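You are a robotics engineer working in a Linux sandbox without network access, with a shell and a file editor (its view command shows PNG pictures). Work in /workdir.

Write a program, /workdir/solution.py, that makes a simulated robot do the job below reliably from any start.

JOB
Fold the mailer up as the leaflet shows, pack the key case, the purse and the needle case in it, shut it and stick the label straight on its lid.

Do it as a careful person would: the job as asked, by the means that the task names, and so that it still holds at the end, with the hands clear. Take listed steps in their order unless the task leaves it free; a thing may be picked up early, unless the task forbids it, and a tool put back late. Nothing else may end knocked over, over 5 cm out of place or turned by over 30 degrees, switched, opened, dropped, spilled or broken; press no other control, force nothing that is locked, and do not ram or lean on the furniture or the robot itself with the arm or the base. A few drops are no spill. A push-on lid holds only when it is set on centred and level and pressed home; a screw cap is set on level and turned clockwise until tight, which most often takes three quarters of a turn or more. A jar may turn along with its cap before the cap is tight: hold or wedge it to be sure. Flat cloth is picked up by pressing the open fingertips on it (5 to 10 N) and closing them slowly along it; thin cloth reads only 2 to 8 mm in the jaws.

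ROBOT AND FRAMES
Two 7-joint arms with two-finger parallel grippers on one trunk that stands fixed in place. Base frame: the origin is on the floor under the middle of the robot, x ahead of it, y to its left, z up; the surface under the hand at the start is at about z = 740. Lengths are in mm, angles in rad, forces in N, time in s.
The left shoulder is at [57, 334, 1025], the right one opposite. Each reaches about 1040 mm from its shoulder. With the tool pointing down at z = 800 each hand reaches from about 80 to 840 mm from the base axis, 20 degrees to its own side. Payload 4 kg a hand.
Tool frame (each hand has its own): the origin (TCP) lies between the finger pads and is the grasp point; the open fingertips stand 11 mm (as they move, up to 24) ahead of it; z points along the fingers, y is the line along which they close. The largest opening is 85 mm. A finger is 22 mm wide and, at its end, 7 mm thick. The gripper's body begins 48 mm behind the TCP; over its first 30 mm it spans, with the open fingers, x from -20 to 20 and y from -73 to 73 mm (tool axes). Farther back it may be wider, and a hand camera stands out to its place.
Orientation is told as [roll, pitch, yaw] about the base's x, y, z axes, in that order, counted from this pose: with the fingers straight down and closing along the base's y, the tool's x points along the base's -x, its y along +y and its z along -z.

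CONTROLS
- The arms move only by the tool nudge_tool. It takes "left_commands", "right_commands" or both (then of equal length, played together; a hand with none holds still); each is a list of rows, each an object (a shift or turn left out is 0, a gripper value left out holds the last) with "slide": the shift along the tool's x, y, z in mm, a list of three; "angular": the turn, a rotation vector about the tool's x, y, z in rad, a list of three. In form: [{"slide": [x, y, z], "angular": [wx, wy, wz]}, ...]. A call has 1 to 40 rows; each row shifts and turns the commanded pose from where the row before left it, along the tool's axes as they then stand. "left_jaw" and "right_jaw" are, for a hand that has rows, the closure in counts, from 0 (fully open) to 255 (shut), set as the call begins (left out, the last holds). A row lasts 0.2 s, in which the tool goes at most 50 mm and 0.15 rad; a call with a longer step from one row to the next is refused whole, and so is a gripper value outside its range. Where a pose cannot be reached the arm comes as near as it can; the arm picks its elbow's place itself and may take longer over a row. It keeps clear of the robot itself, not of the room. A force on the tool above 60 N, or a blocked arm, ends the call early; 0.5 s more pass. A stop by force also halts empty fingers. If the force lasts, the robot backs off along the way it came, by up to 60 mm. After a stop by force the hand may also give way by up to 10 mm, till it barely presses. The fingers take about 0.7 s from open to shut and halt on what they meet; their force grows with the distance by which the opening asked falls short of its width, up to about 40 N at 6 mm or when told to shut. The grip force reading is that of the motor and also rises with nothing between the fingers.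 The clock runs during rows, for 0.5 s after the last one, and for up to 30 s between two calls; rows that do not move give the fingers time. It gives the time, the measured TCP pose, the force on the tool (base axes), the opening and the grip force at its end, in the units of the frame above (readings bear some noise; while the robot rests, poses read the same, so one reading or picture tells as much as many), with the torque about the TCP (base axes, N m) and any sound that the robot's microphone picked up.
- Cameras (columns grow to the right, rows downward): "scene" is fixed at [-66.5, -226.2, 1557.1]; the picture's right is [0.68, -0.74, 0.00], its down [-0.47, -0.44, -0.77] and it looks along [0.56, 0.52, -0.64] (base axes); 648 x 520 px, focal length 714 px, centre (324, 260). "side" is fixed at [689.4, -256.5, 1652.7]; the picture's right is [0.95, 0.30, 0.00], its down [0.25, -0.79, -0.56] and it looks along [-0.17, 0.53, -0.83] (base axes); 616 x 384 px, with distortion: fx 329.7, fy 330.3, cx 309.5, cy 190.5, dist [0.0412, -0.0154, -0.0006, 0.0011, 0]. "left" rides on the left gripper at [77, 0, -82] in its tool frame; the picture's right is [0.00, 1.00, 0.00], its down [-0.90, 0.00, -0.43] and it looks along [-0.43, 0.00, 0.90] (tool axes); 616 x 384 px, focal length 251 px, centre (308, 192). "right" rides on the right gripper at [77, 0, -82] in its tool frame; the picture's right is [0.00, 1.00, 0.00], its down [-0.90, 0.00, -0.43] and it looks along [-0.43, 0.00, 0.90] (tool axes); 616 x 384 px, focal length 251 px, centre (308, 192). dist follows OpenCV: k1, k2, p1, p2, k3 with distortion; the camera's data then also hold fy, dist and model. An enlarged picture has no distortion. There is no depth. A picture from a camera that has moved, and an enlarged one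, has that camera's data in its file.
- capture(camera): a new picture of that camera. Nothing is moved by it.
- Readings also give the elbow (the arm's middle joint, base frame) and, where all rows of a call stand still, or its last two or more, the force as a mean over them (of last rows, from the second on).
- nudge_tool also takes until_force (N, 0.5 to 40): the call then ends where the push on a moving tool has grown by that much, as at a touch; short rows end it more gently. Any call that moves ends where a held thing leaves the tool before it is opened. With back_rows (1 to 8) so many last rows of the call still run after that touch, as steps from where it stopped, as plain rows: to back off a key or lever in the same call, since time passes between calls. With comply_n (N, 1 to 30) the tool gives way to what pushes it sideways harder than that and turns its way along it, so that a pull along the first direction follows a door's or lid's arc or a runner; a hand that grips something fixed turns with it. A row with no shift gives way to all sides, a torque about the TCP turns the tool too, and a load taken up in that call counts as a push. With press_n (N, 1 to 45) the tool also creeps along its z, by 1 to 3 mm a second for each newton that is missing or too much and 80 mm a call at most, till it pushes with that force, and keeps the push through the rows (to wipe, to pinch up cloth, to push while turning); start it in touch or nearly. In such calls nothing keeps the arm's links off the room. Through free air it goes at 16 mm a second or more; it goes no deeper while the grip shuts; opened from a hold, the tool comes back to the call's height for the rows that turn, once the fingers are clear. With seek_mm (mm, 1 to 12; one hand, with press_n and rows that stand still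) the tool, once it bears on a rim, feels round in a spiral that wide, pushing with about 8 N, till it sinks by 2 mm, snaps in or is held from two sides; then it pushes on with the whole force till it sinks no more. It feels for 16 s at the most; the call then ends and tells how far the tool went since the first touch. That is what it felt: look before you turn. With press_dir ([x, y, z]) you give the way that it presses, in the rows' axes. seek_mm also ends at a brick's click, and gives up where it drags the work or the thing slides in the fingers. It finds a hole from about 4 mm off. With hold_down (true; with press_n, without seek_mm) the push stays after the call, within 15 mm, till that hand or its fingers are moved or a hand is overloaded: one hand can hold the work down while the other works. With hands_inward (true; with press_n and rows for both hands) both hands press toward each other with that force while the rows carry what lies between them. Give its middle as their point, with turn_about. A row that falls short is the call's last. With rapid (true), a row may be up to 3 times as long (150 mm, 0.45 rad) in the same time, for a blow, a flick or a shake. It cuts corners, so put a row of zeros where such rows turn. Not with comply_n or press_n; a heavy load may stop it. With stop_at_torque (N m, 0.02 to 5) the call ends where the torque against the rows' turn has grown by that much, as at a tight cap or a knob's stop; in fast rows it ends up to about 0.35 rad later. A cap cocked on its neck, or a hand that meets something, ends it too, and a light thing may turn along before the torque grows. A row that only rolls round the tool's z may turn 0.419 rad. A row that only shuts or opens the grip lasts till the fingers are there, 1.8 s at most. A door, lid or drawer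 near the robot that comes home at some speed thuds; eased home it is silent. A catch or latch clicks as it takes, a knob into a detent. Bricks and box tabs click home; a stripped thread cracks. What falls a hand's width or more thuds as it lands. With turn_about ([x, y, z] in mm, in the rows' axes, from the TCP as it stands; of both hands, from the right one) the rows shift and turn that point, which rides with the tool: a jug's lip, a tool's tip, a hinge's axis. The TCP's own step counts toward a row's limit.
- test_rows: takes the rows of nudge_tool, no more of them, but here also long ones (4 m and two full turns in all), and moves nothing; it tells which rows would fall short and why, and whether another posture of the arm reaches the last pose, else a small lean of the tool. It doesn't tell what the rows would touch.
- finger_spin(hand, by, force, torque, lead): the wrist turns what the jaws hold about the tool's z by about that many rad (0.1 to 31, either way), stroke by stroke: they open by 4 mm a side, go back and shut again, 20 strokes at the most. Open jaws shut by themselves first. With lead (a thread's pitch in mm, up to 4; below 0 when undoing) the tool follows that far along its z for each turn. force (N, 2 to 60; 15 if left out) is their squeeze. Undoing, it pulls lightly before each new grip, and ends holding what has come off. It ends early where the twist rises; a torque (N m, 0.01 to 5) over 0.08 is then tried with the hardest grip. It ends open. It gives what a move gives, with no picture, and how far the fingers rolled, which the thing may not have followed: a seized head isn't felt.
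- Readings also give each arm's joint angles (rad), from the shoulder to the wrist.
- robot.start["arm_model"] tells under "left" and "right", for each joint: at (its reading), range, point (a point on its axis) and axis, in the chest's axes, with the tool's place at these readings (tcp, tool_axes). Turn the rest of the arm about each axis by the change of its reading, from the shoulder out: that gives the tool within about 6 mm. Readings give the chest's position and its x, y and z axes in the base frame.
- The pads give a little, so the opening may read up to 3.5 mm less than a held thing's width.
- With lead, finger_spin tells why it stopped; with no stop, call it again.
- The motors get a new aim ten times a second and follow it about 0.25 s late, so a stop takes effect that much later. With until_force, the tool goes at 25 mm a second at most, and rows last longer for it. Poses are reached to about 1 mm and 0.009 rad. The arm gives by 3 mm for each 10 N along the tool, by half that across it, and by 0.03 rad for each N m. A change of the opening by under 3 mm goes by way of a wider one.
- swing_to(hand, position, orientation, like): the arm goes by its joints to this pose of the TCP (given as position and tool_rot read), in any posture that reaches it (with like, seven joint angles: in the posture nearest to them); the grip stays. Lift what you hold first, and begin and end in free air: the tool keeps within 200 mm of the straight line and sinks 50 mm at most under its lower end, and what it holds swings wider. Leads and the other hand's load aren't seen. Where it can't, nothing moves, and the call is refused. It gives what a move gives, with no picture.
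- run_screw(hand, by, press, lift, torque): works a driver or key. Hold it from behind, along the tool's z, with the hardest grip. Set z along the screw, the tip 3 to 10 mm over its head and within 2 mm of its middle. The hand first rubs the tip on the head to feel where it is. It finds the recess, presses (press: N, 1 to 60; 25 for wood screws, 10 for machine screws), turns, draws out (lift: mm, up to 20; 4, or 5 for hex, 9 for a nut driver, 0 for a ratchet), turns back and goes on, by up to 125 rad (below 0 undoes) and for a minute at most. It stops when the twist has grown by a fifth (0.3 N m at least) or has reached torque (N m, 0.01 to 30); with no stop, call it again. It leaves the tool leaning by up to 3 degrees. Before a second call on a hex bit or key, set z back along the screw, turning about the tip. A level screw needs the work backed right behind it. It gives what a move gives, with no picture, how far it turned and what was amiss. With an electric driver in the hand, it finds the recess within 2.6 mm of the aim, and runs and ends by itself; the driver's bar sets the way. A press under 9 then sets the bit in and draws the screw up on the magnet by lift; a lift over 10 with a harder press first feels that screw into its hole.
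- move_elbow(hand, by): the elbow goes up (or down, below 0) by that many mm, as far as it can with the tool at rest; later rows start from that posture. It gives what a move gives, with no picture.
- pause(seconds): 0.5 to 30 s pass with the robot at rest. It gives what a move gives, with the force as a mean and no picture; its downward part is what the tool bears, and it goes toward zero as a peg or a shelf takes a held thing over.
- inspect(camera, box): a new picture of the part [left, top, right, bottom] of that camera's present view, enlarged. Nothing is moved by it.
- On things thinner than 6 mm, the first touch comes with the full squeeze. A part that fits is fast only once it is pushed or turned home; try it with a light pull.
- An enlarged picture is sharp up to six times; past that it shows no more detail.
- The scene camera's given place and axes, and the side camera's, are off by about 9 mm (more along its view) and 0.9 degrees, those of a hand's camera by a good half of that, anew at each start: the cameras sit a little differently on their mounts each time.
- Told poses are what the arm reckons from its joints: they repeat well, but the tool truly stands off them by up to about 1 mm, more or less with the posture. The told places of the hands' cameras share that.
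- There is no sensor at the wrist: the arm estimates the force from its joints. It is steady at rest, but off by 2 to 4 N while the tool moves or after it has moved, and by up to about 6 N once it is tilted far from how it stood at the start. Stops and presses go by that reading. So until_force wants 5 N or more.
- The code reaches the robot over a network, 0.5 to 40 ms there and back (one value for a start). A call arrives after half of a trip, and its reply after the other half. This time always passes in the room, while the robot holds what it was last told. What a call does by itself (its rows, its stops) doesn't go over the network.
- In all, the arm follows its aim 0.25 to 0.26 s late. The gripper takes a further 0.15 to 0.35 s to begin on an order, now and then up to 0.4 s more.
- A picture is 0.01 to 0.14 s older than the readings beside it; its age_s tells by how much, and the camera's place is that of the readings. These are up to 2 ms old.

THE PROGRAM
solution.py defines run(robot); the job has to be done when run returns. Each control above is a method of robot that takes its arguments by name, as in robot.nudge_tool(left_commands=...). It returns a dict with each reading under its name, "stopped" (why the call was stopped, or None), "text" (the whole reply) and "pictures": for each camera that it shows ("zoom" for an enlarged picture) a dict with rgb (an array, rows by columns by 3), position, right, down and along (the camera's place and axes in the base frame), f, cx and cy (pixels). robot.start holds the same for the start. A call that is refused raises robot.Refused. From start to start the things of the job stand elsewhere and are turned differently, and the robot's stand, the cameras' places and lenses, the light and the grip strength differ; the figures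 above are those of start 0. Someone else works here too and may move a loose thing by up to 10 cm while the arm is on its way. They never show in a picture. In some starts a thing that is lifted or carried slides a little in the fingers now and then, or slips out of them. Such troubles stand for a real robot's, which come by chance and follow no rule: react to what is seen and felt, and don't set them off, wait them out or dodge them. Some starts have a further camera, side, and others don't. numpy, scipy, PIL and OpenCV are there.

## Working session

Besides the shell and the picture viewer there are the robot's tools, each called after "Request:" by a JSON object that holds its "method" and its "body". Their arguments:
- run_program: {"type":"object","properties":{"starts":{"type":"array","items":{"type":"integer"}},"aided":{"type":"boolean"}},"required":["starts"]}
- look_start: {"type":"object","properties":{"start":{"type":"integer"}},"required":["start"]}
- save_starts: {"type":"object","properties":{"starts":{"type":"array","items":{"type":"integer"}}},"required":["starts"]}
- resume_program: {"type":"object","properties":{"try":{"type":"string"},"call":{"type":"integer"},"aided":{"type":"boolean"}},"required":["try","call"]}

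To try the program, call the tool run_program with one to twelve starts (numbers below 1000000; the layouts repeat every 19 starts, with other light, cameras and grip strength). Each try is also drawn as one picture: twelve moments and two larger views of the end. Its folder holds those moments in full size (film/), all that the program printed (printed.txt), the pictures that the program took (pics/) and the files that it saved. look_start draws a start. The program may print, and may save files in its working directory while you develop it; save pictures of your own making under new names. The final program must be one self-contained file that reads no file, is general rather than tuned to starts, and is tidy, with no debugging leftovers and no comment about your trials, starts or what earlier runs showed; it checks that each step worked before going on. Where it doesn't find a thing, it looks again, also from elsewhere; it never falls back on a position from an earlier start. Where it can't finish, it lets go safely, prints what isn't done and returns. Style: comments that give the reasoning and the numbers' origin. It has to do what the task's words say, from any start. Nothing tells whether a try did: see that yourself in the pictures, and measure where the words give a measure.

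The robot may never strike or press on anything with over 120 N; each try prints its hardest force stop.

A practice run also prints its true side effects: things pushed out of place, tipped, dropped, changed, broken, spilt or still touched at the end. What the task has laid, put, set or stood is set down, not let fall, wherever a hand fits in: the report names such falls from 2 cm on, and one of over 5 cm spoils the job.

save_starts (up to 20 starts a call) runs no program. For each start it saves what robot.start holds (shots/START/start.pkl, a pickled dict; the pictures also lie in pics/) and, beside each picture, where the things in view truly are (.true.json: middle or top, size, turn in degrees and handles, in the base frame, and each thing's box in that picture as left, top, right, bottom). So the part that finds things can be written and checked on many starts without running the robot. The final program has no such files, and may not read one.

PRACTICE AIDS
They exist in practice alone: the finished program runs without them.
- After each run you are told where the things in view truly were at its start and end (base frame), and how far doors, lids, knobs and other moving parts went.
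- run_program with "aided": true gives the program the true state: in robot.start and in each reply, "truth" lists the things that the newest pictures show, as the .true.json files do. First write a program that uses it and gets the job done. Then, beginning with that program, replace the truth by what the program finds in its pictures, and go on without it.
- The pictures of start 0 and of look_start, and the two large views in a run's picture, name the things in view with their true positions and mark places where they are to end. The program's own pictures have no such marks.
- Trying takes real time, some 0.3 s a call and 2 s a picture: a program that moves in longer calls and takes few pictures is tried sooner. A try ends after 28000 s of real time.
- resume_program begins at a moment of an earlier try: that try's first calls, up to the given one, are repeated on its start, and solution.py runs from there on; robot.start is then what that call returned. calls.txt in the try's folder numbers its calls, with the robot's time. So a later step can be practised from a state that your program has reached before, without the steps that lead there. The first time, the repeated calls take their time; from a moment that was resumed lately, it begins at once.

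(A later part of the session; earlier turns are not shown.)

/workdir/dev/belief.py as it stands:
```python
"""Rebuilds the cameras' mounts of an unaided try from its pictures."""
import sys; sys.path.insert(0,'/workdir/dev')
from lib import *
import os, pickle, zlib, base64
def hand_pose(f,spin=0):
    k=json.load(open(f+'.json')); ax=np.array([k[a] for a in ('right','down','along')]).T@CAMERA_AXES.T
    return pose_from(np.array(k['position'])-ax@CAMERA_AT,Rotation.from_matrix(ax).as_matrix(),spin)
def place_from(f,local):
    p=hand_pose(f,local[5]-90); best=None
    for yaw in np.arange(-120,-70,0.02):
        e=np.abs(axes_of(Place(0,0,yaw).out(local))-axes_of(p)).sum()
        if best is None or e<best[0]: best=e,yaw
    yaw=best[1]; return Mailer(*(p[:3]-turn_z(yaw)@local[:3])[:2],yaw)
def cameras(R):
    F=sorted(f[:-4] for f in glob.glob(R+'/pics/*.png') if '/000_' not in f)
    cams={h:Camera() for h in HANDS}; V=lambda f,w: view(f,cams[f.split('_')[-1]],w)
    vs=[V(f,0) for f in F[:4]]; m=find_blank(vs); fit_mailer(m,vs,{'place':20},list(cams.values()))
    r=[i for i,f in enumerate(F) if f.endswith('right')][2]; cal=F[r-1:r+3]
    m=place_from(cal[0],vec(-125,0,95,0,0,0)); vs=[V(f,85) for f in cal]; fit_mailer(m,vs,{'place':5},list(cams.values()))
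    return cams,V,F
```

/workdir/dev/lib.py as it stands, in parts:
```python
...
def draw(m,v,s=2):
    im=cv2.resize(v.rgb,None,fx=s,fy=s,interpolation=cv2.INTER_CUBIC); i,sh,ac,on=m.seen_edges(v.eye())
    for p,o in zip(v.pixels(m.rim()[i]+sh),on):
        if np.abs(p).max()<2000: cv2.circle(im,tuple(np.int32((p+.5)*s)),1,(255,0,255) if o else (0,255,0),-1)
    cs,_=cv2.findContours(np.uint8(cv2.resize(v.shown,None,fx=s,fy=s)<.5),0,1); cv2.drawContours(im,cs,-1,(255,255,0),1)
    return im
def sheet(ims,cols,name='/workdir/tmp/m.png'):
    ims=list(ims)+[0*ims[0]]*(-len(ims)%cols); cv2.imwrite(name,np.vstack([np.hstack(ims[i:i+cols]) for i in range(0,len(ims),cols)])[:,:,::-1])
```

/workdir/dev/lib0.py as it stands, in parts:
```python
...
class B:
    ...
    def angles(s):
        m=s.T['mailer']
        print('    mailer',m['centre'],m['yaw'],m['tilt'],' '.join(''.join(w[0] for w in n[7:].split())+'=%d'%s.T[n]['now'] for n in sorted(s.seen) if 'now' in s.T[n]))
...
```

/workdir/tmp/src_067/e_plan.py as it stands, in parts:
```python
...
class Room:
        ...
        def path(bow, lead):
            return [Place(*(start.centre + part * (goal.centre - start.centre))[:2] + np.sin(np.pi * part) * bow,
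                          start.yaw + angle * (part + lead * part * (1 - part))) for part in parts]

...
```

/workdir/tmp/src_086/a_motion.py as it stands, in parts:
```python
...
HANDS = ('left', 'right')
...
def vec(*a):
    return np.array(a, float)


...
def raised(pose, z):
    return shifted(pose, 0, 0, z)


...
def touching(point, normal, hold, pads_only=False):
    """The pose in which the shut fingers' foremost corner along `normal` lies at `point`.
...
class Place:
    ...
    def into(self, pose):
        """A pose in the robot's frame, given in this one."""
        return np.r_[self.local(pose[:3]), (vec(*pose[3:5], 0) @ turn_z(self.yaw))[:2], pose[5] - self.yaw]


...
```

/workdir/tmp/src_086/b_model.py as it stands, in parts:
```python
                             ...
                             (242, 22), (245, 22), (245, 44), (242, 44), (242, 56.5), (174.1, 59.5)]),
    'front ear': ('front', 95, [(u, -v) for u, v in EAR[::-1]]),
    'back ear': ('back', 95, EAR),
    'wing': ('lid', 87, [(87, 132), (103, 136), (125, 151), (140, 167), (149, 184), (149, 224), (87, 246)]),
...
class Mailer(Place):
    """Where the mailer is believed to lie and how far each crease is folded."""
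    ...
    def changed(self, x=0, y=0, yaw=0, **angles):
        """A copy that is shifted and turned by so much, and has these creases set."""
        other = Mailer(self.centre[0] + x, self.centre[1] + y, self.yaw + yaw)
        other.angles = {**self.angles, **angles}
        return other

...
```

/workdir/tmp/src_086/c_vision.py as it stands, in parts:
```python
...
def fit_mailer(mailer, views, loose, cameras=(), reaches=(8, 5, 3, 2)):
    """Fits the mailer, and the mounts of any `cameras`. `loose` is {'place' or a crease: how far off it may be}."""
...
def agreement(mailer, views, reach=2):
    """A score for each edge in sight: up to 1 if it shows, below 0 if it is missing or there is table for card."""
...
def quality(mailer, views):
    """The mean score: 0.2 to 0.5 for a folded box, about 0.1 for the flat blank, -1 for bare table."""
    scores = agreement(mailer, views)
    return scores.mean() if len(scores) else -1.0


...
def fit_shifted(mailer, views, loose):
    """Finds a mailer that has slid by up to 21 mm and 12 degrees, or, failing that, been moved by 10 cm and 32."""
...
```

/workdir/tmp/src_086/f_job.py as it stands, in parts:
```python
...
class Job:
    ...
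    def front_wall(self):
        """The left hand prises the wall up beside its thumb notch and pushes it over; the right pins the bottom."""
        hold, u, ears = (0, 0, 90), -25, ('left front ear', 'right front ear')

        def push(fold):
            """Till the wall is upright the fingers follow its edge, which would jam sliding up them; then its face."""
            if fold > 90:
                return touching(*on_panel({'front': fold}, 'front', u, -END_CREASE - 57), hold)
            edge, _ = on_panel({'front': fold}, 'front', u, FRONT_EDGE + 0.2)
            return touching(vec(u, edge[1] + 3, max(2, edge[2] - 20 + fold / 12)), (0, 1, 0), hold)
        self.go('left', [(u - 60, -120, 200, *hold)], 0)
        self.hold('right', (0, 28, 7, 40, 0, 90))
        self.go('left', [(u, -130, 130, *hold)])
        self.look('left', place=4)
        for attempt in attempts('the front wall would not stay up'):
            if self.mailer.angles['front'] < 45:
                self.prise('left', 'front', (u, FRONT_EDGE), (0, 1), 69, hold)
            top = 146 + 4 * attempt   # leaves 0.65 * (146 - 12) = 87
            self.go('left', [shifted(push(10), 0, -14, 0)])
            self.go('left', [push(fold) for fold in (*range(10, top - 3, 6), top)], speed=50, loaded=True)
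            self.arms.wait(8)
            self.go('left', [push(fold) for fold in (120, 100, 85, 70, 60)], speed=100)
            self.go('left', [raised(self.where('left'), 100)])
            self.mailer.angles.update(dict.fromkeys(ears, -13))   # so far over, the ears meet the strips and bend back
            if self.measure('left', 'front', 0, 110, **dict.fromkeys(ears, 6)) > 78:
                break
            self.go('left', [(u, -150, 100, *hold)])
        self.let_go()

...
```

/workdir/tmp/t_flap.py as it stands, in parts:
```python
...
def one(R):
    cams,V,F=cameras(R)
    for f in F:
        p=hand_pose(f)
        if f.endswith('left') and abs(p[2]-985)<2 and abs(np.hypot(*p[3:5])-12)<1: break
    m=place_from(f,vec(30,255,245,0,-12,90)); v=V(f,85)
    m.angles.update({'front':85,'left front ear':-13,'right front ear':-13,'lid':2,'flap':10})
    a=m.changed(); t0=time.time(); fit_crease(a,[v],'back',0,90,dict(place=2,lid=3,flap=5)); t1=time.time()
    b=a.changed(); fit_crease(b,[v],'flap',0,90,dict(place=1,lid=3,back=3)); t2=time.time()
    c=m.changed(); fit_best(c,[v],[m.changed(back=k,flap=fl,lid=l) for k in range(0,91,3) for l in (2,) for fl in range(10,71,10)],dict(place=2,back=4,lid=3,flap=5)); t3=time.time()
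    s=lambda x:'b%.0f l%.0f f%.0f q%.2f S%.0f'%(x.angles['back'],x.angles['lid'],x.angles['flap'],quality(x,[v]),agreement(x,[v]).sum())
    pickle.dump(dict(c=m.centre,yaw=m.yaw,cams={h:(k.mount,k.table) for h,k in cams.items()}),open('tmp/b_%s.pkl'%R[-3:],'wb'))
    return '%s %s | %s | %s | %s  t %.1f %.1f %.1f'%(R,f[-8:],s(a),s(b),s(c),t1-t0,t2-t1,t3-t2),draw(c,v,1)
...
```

View /workdir/tmp/m.png

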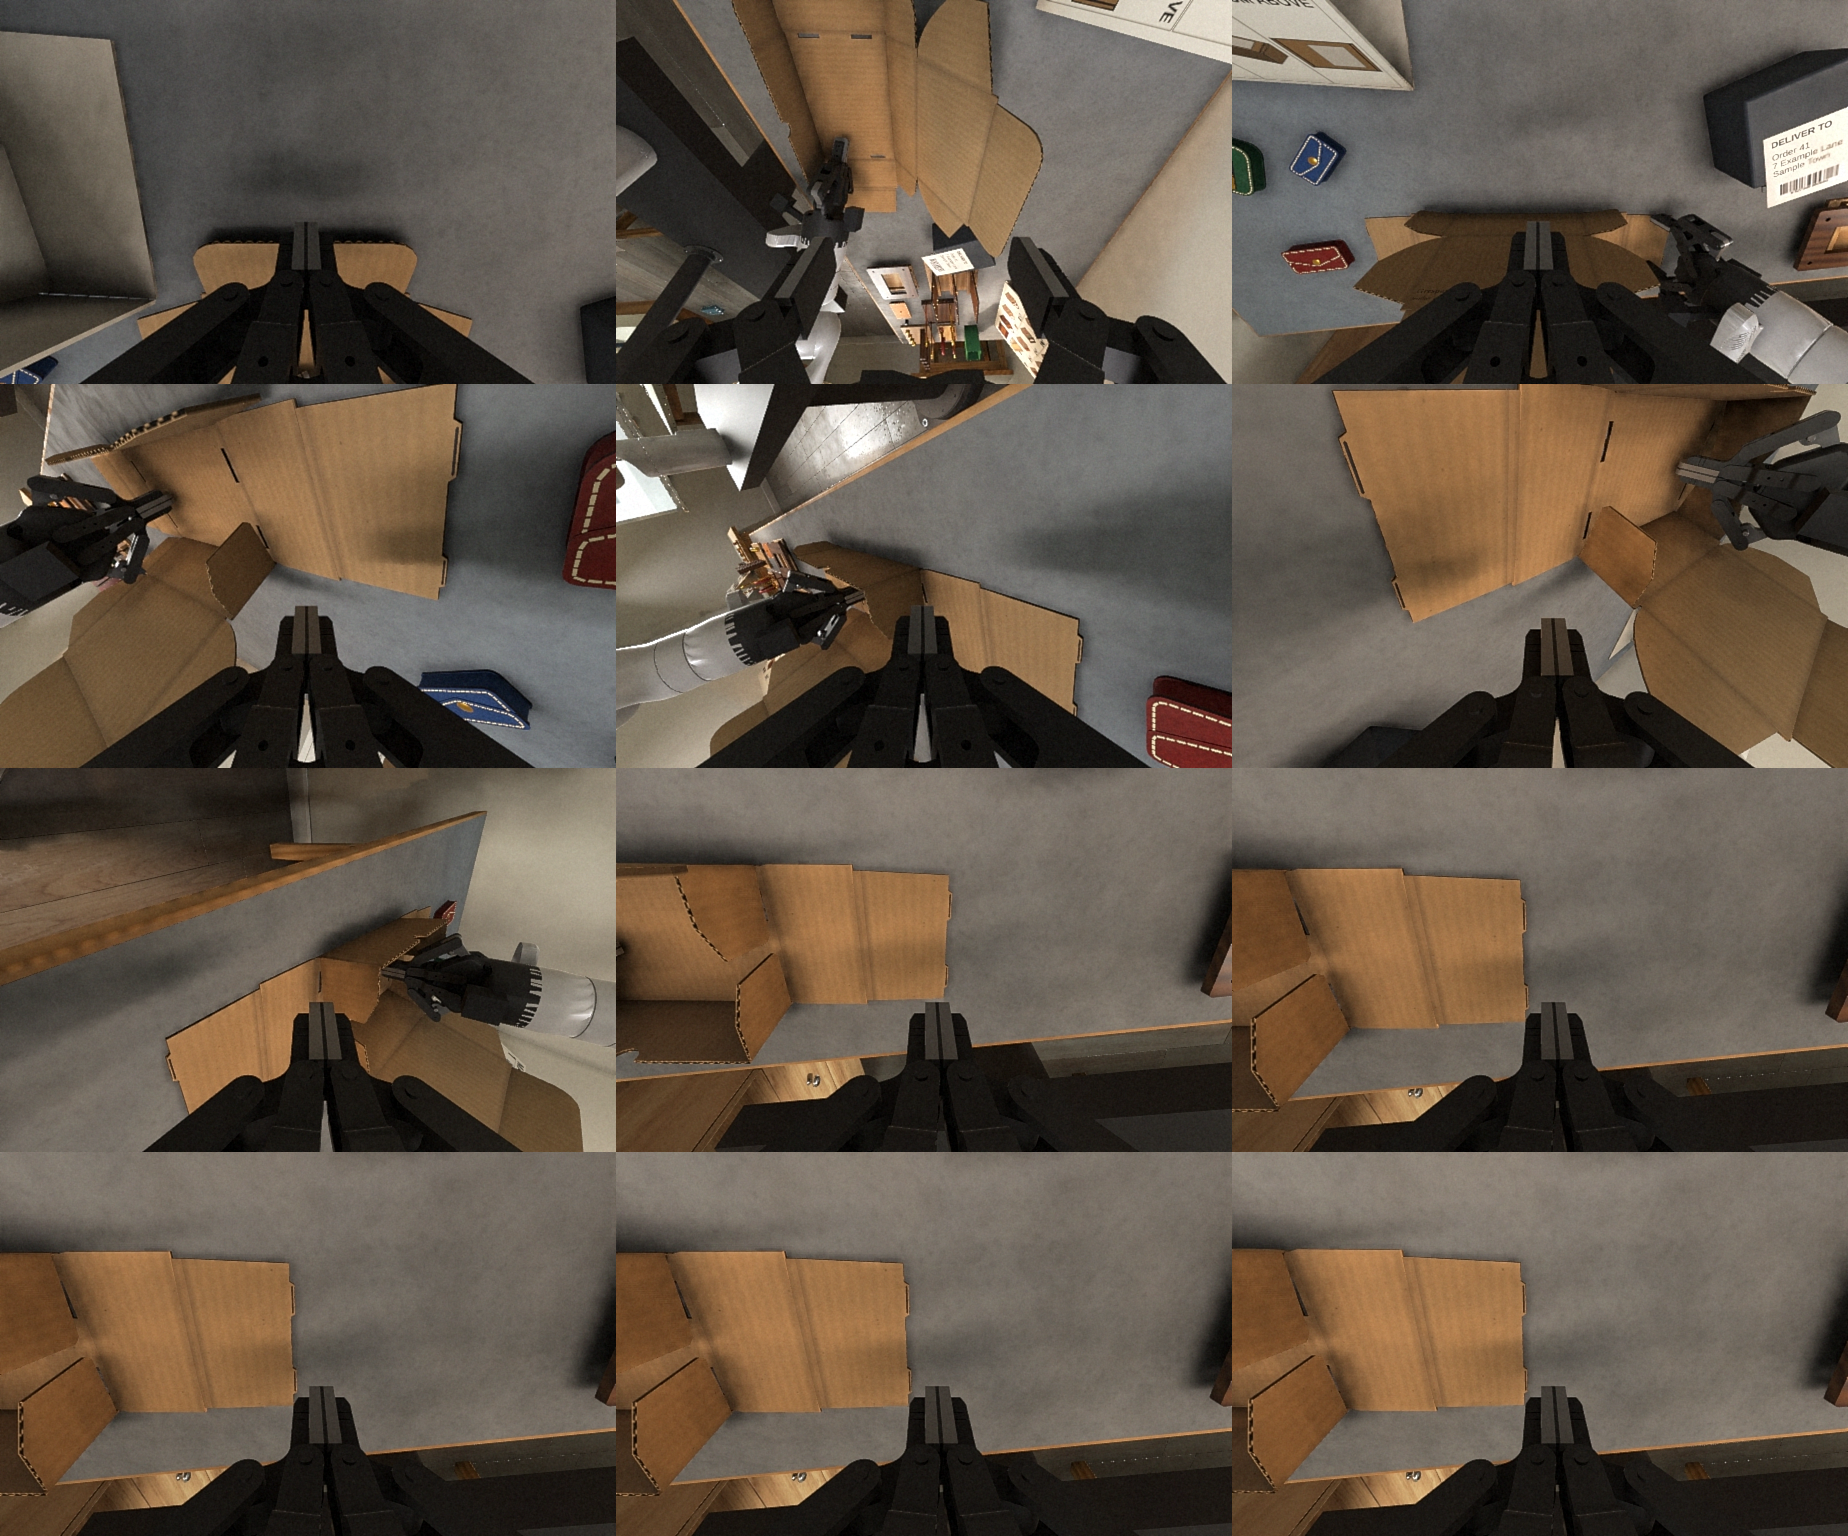

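View /workdir/tmp/m2.png

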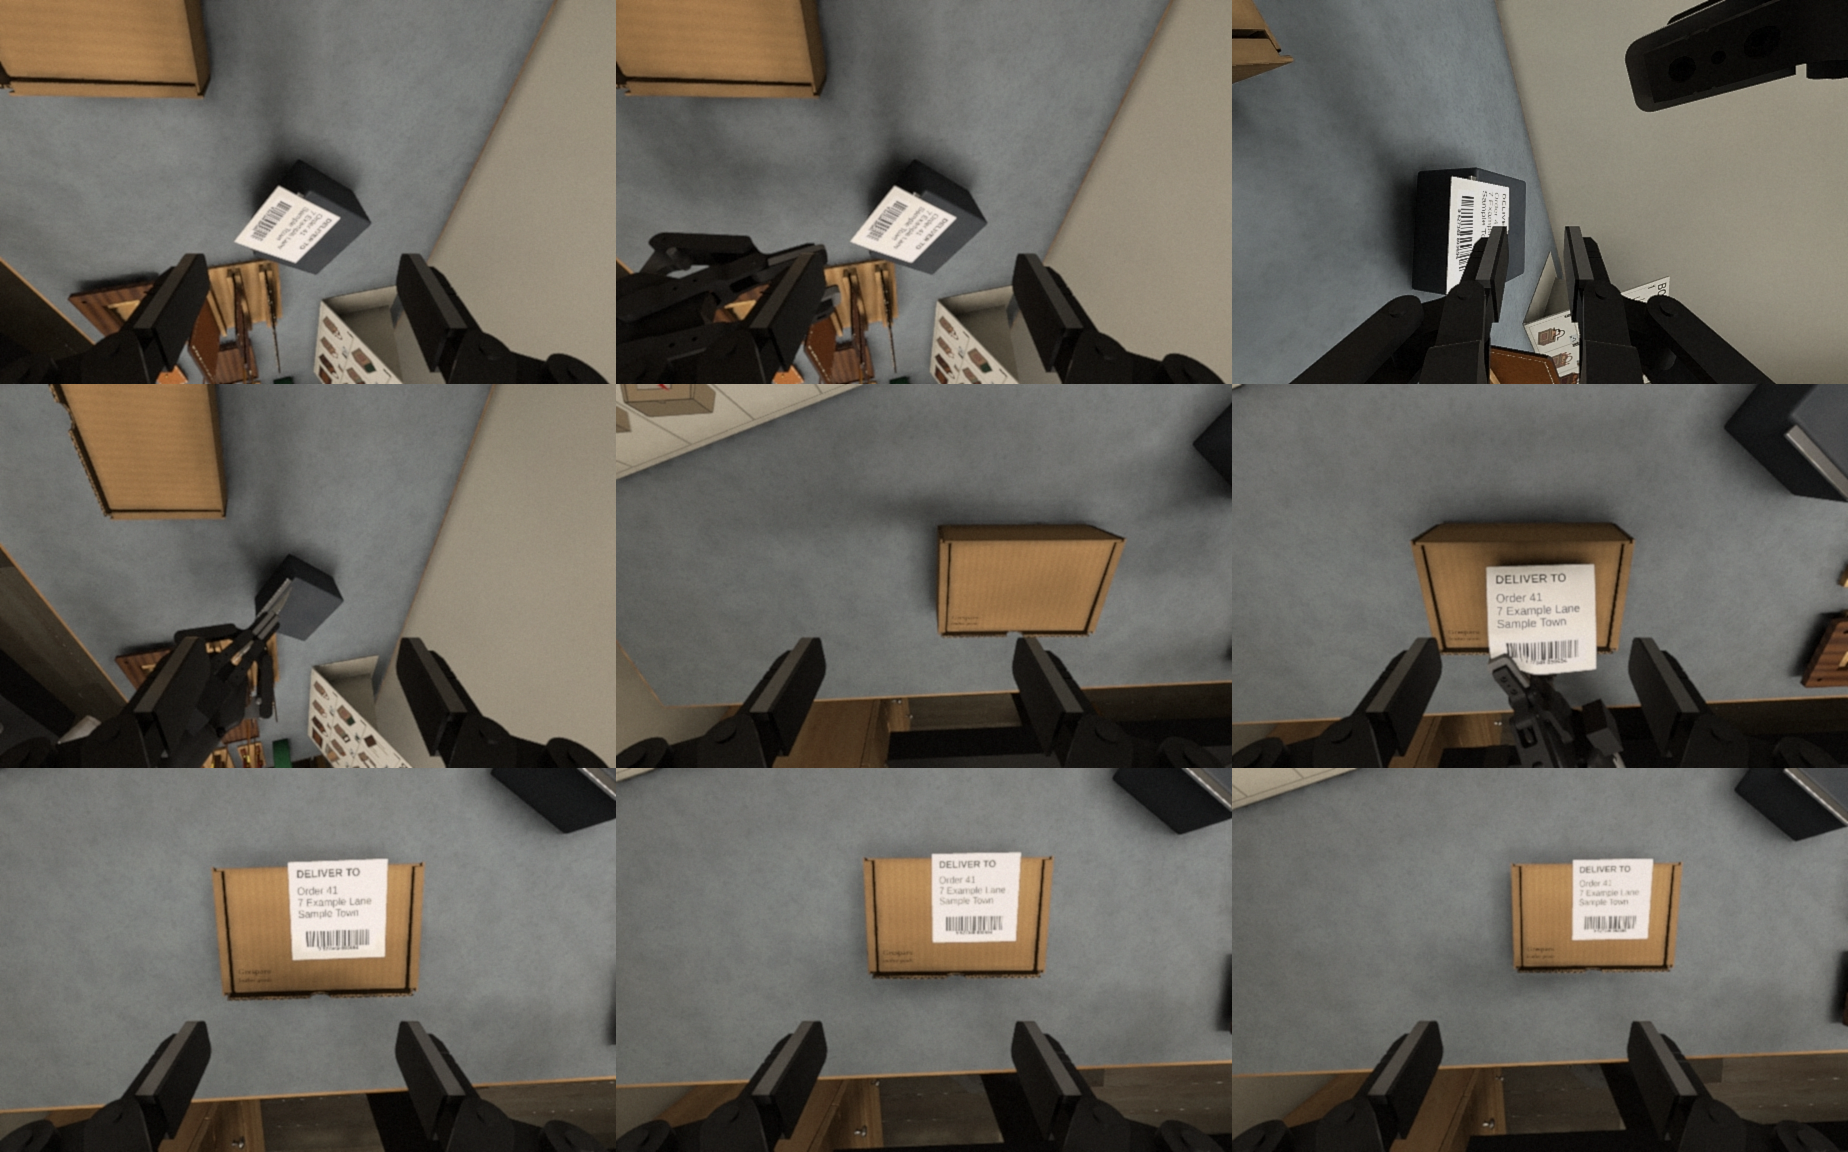

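```bash
cd /workdir && cat > tmp/an118.py <<'EOF'
import sys; sys.path.insert(0,'/workdir/dev')
from belief import *
R='runs/086_start118'; cams,V,F=cameras(R); P=R+'/pics/'
print('mounts',[c.mount for c in cams.values()])
shut=dict(front=86,back=90,lid=90,flap=88)
for s in HANDS: shut.update({s+' outer':90,s+' top':93,s+' inner':87,s+' front ear':90,s+' back ear':90,s+' wing':87})
ims=[]
for n,loc in (('596_left',(-120,60,230,0,0,90)),('601_left',(15,50,185,0,0,90)),('637_left',(-10,-50,200,0,-15,90))):
    m=place_from(P+n,vec(*loc)); print(n,'believed before',m.centre[:2],m.yaw); m.angles.update(shut); v=V(P+n,85)
    a=m.changed(); fit_shifted(a,[v],{'place':2}); print('   fit',a.centre[:2],'%.1f'%a.yaw,'q%.2f S%.0f'%(quality(a,[v]),agreement(a,[v]).sum()))
    t=Mailer(587,239,-92); t.angles.update(shut); fit_mailer(t,[v],{'place':2}); print('   from truth',t.centre[:2],'%.1f'%t.yaw,'q%.2f S%.0f'%(quality(t,[v]),agreement(t,[v]).sum()))
    ims+=[draw(a,v,1),draw(t,v,1)]
sheet(ims,2)
R='runs/086_start121'; cams,V,F=cameras(R); P=R+'/pics/'
print('mounts',[c.mount for c in cams.values()])
ang={'front':87,'back':87,'lid':1,'flap':10,'left front ear':87,'left back ear':87,'right front ear':87,'right back ear':87}
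ims=[]
for n,loc in (('291_right',(230,0,100,0,0,90)),('299_right',None),('307_right',None),('314_right',None),('322_right',None)):
    loc=loc or raised(touching(vec(242+12,0,-1),(-1,0,0),(0,0,90),pads_only=True),65)
    m=place_from(P+n,vec(*loc)); print(n,'believed before',m.centre[:2],m.yaw); m.angles.update(ang); v=V(P+n,0)
    a=m.changed(); fit_shifted(a,[v],{'place':3}); print('   fit',a.centre[:2],'%.1f'%a.yaw,'q%.2f'%quality(a,[v]), 'hand in it', a.into(hand_pose(P+n,0)))
    ims+=[draw(a,v,1)]
sheet(ims,2,'/workdir/tmp/m2.png')
EOF
OMP_NUM_THREADS=1 python tmp/an118.py; sed -n 240,290p runs/086_start121/calls.txt | tr '\n' ';'
```

```text
mounts [array([ 3.6, -3. ,  4.1,  0.8, -0.3, -0.1]), array([ 0.5, -0.6,  1.7,  0.2,  0.3,  0.2])]
596_left believed before [605.6 239.1] -93.42000000000529
   fit [604.3 238.7] -92.7 q0.40 S112
   from truth [582.7 239.7] -93.1 q-0.10 S-31
601_left believed before [603.6 241.3] -93.40000000000529
   fit [604.6 239.6] -93.4 q0.15 S36
   from truth [584.6 239.1] -91.5 q-0.15 S-38
637_left believed before [603.8 241.5] -93.42000000000529
   fit [588.8 237.4] -92.1 q0.34 S76
   from truth [588.8 240. ] -91.8 q0.30 S60
mounts [array([ 0.9,  1.4, -5. ,  0.2,  0.4, -0.5]), array([-7.6, -3.4,  2.6,  0.1,  0.3, -0.2])]
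291_right believed before [460.1 350.5] -97.8800000000044
   fit [460.4 350.3] -98.1 q0.26 hand in it [229.9   0.8 101.2   0.1  -0.1  90.3]
299_right believed before [460.7 350.3] -98.32000000000431
   fit [460.  350.4] -98.1 q0.23 hand in it [260.4  -0.3  65.1   0.1  -0.   89.7]
307_right believed before [460.2 350.8] -98.32000000000431
   fit [459.4 350.7] -97.8 q0.23 hand in it [260.1  -1.4  64.7   0.1  -0.   89.5]
314_right believed before [460.2 349.7] -98.34000000000431
   fit [460.3 350.8] -98.1 q0.23 hand in it [261.4  -0.8  64.8   0.1  -0.   89.8]
322_right believed before [458.3 350.1] -97.92000000000439
   fit [460.5 350.4] -98.2 q0.22 hand in it [261.   -1.   65.4   0.   -0.1  90.2]
240 457.8 s nudge_tool;241 459.5 s nudge_tool;242 460.8 s nudge_tool;243 463.1 s nudge_tool;244 465.4 s nudge_tool;245 474.4 s swing_to;246 476.9 s nudge_tool;247 478.7 s nudge_tool;248 480.4 s nudge_tool;249 481.4 s pause;250 481.4 s capture;251 484.2 s nudge_tool;252 486.3 s nudge_tool;253 487.8 s nudge_tool;254 490.7 s nudge_tool;255 495.1 s nudge_tool;256 496.6 s nudge_tool;257 497.6 s pause;258 497.6 s capture;259 500.1 s nudge_tool;260 501.6 s nudge_tool;261 504.6 s nudge_tool;262 508.9 s nudge_tool;263 510.4 s nudge_tool;264 511.4 s pause;265 511.4 s capture;266 514.0 s nudge_tool;267 515.5 s nudge_tool;268 518.4 s nudge_tool;269 522.8 s nudge_tool;270 524.2 s nudge_tool;271 525.2 s pause;272 525.3 s capture;273 527.9 s nudge_tool;274 529.4 s nudge_tool;275 532.4 s nudge_tool;276 536.7 s nudge_tool;277 538.2 s nudge_tool;278 539.2 s pause;279 539.2 s capture;280 545.5 s nudge_tool;281 546.5 s nudge_tool;282 549.8 s nudge_tool;283 551.5 s nudge_tool;284 553.8 s nudge_tool;
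```

```bash
cd /workdir; ls; wc -l src/*; diff -r src tmp/src_086 && echo same; cat tmp/extra.py | cut -c1-200 | head -80
```

```text
__pycache__
dev
pics
runs
shots
solution.py
src
start0
tmp
   406 src/a_motion.py
   161 src/b_model.py
   427 src/c_vision.py
   126 src/d_poses.py
   164 src/e_plan.py
   978 src/f_job.py
  2262 total
same

B = pickle.loads(base64.b64decode('gASVAwUAAAAAAAB9lChLZ32UKIwBY5SMFm51bXB5Ll9jb3JlLm11bHRpYXJyYXmUjAxfcmVjb25zdHJ1Y3SUk5SMBW51bXB5lIwHbmRhcnJheZSTlEsAhZRDAWKUh5RSlChLAUsDhZRoBowFZHR5cGWUk5SMAmY4lImIh
def probe(job, what):
    spy = job.spy; T = {}
    for c in ('scene', 'right', 'left'):
        spy.capture(camera=c); T.update(spy.new)
    t = true_mailer(T); a = job.arms
    log(what, 't%.1f' % spy.t, t and (t.centre[:2], '%.1f' % t.yaw), 'tilt', T.get('mailer', {}).get('tilt'), {short(n): round(T[k]['now']) for n, k in TRUE.items() if k in T and abs(T[k]['now']) > 1}
def p103(job):
    a = job.arms; m = job.mailer
    m.angles.update({'front': 85, 'left front ear': -13, 'right front ear': -13, 'flap': 12})
    a.aim = {'left': a.pose('left', 90), 'right': a.pose('right', 180)}; job.holder = 'right', 0, 32
    def pull(fold): return vec(0, END_CREASE + 189 * cosd(fold), PINCHED + 189 * sind(fold), 0, -max(0, fold - 90) / 2, 180)
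    a.aim['left'] = m.out(pull(116))
    job.go('left', [pull(fold) for fold in (108, 100, 90, 80, 72)], speed=120, loaded=True)
    job.go('left', [pull(72)], OPEN, wait=3)
    job.go('left', [raised(pull(72), 40)])
    for k in range(2):
        job.go('left', [FLAP_VIEW]); fit_raised_lid(m, job.views('left'))
        got = job.retake_flap(); probe(job, 'retaken %s' % got); log('F', a.force('left'))
        job.pull_lid(); probe(job, 'pulled')
    job.go('left', [FLAP_VIEW]); fit_raised_lid(m, job.views('left'))
def p106(job):
    a = job.arms; m = job.mailer; m.angles = B[106]['angles']; side = 'right'
    a.aim = {'left': a.pose('left', 90), 'right': a.pose('right', 0)}; job.holder = 'left', 0, 32
    probe(job, 'start')
    for k in range(3):
        job.free_strip(side); probe(job, 'freed')
        ok = job.roll(side); probe(job, 'rolled %s' % ok)
        if k == 2: log('lock', job.lock(side)); probe(job, 'locked')
def run(robot):
    spy = Spy(robot); job = Dev(spy); n = 106 if robot.start['left_grip_width'] < 1 else 103
    job.mailer = Mailer(*B[n]['c'][:2], B[n]['yaw'])
    for h in HANDS: job.cameras[h].mount, job.cameras[h].table = B[n]['cams'][h]
    try: (p103 if n == 103 else p106)(job)
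    except Exception: log(traceback.format_exc())
    finally: pickle.dump(job.records, open('records.pkl', 'wb')); pickle.dump(spy.trace, open('trace.pkl', 'wb'))
```

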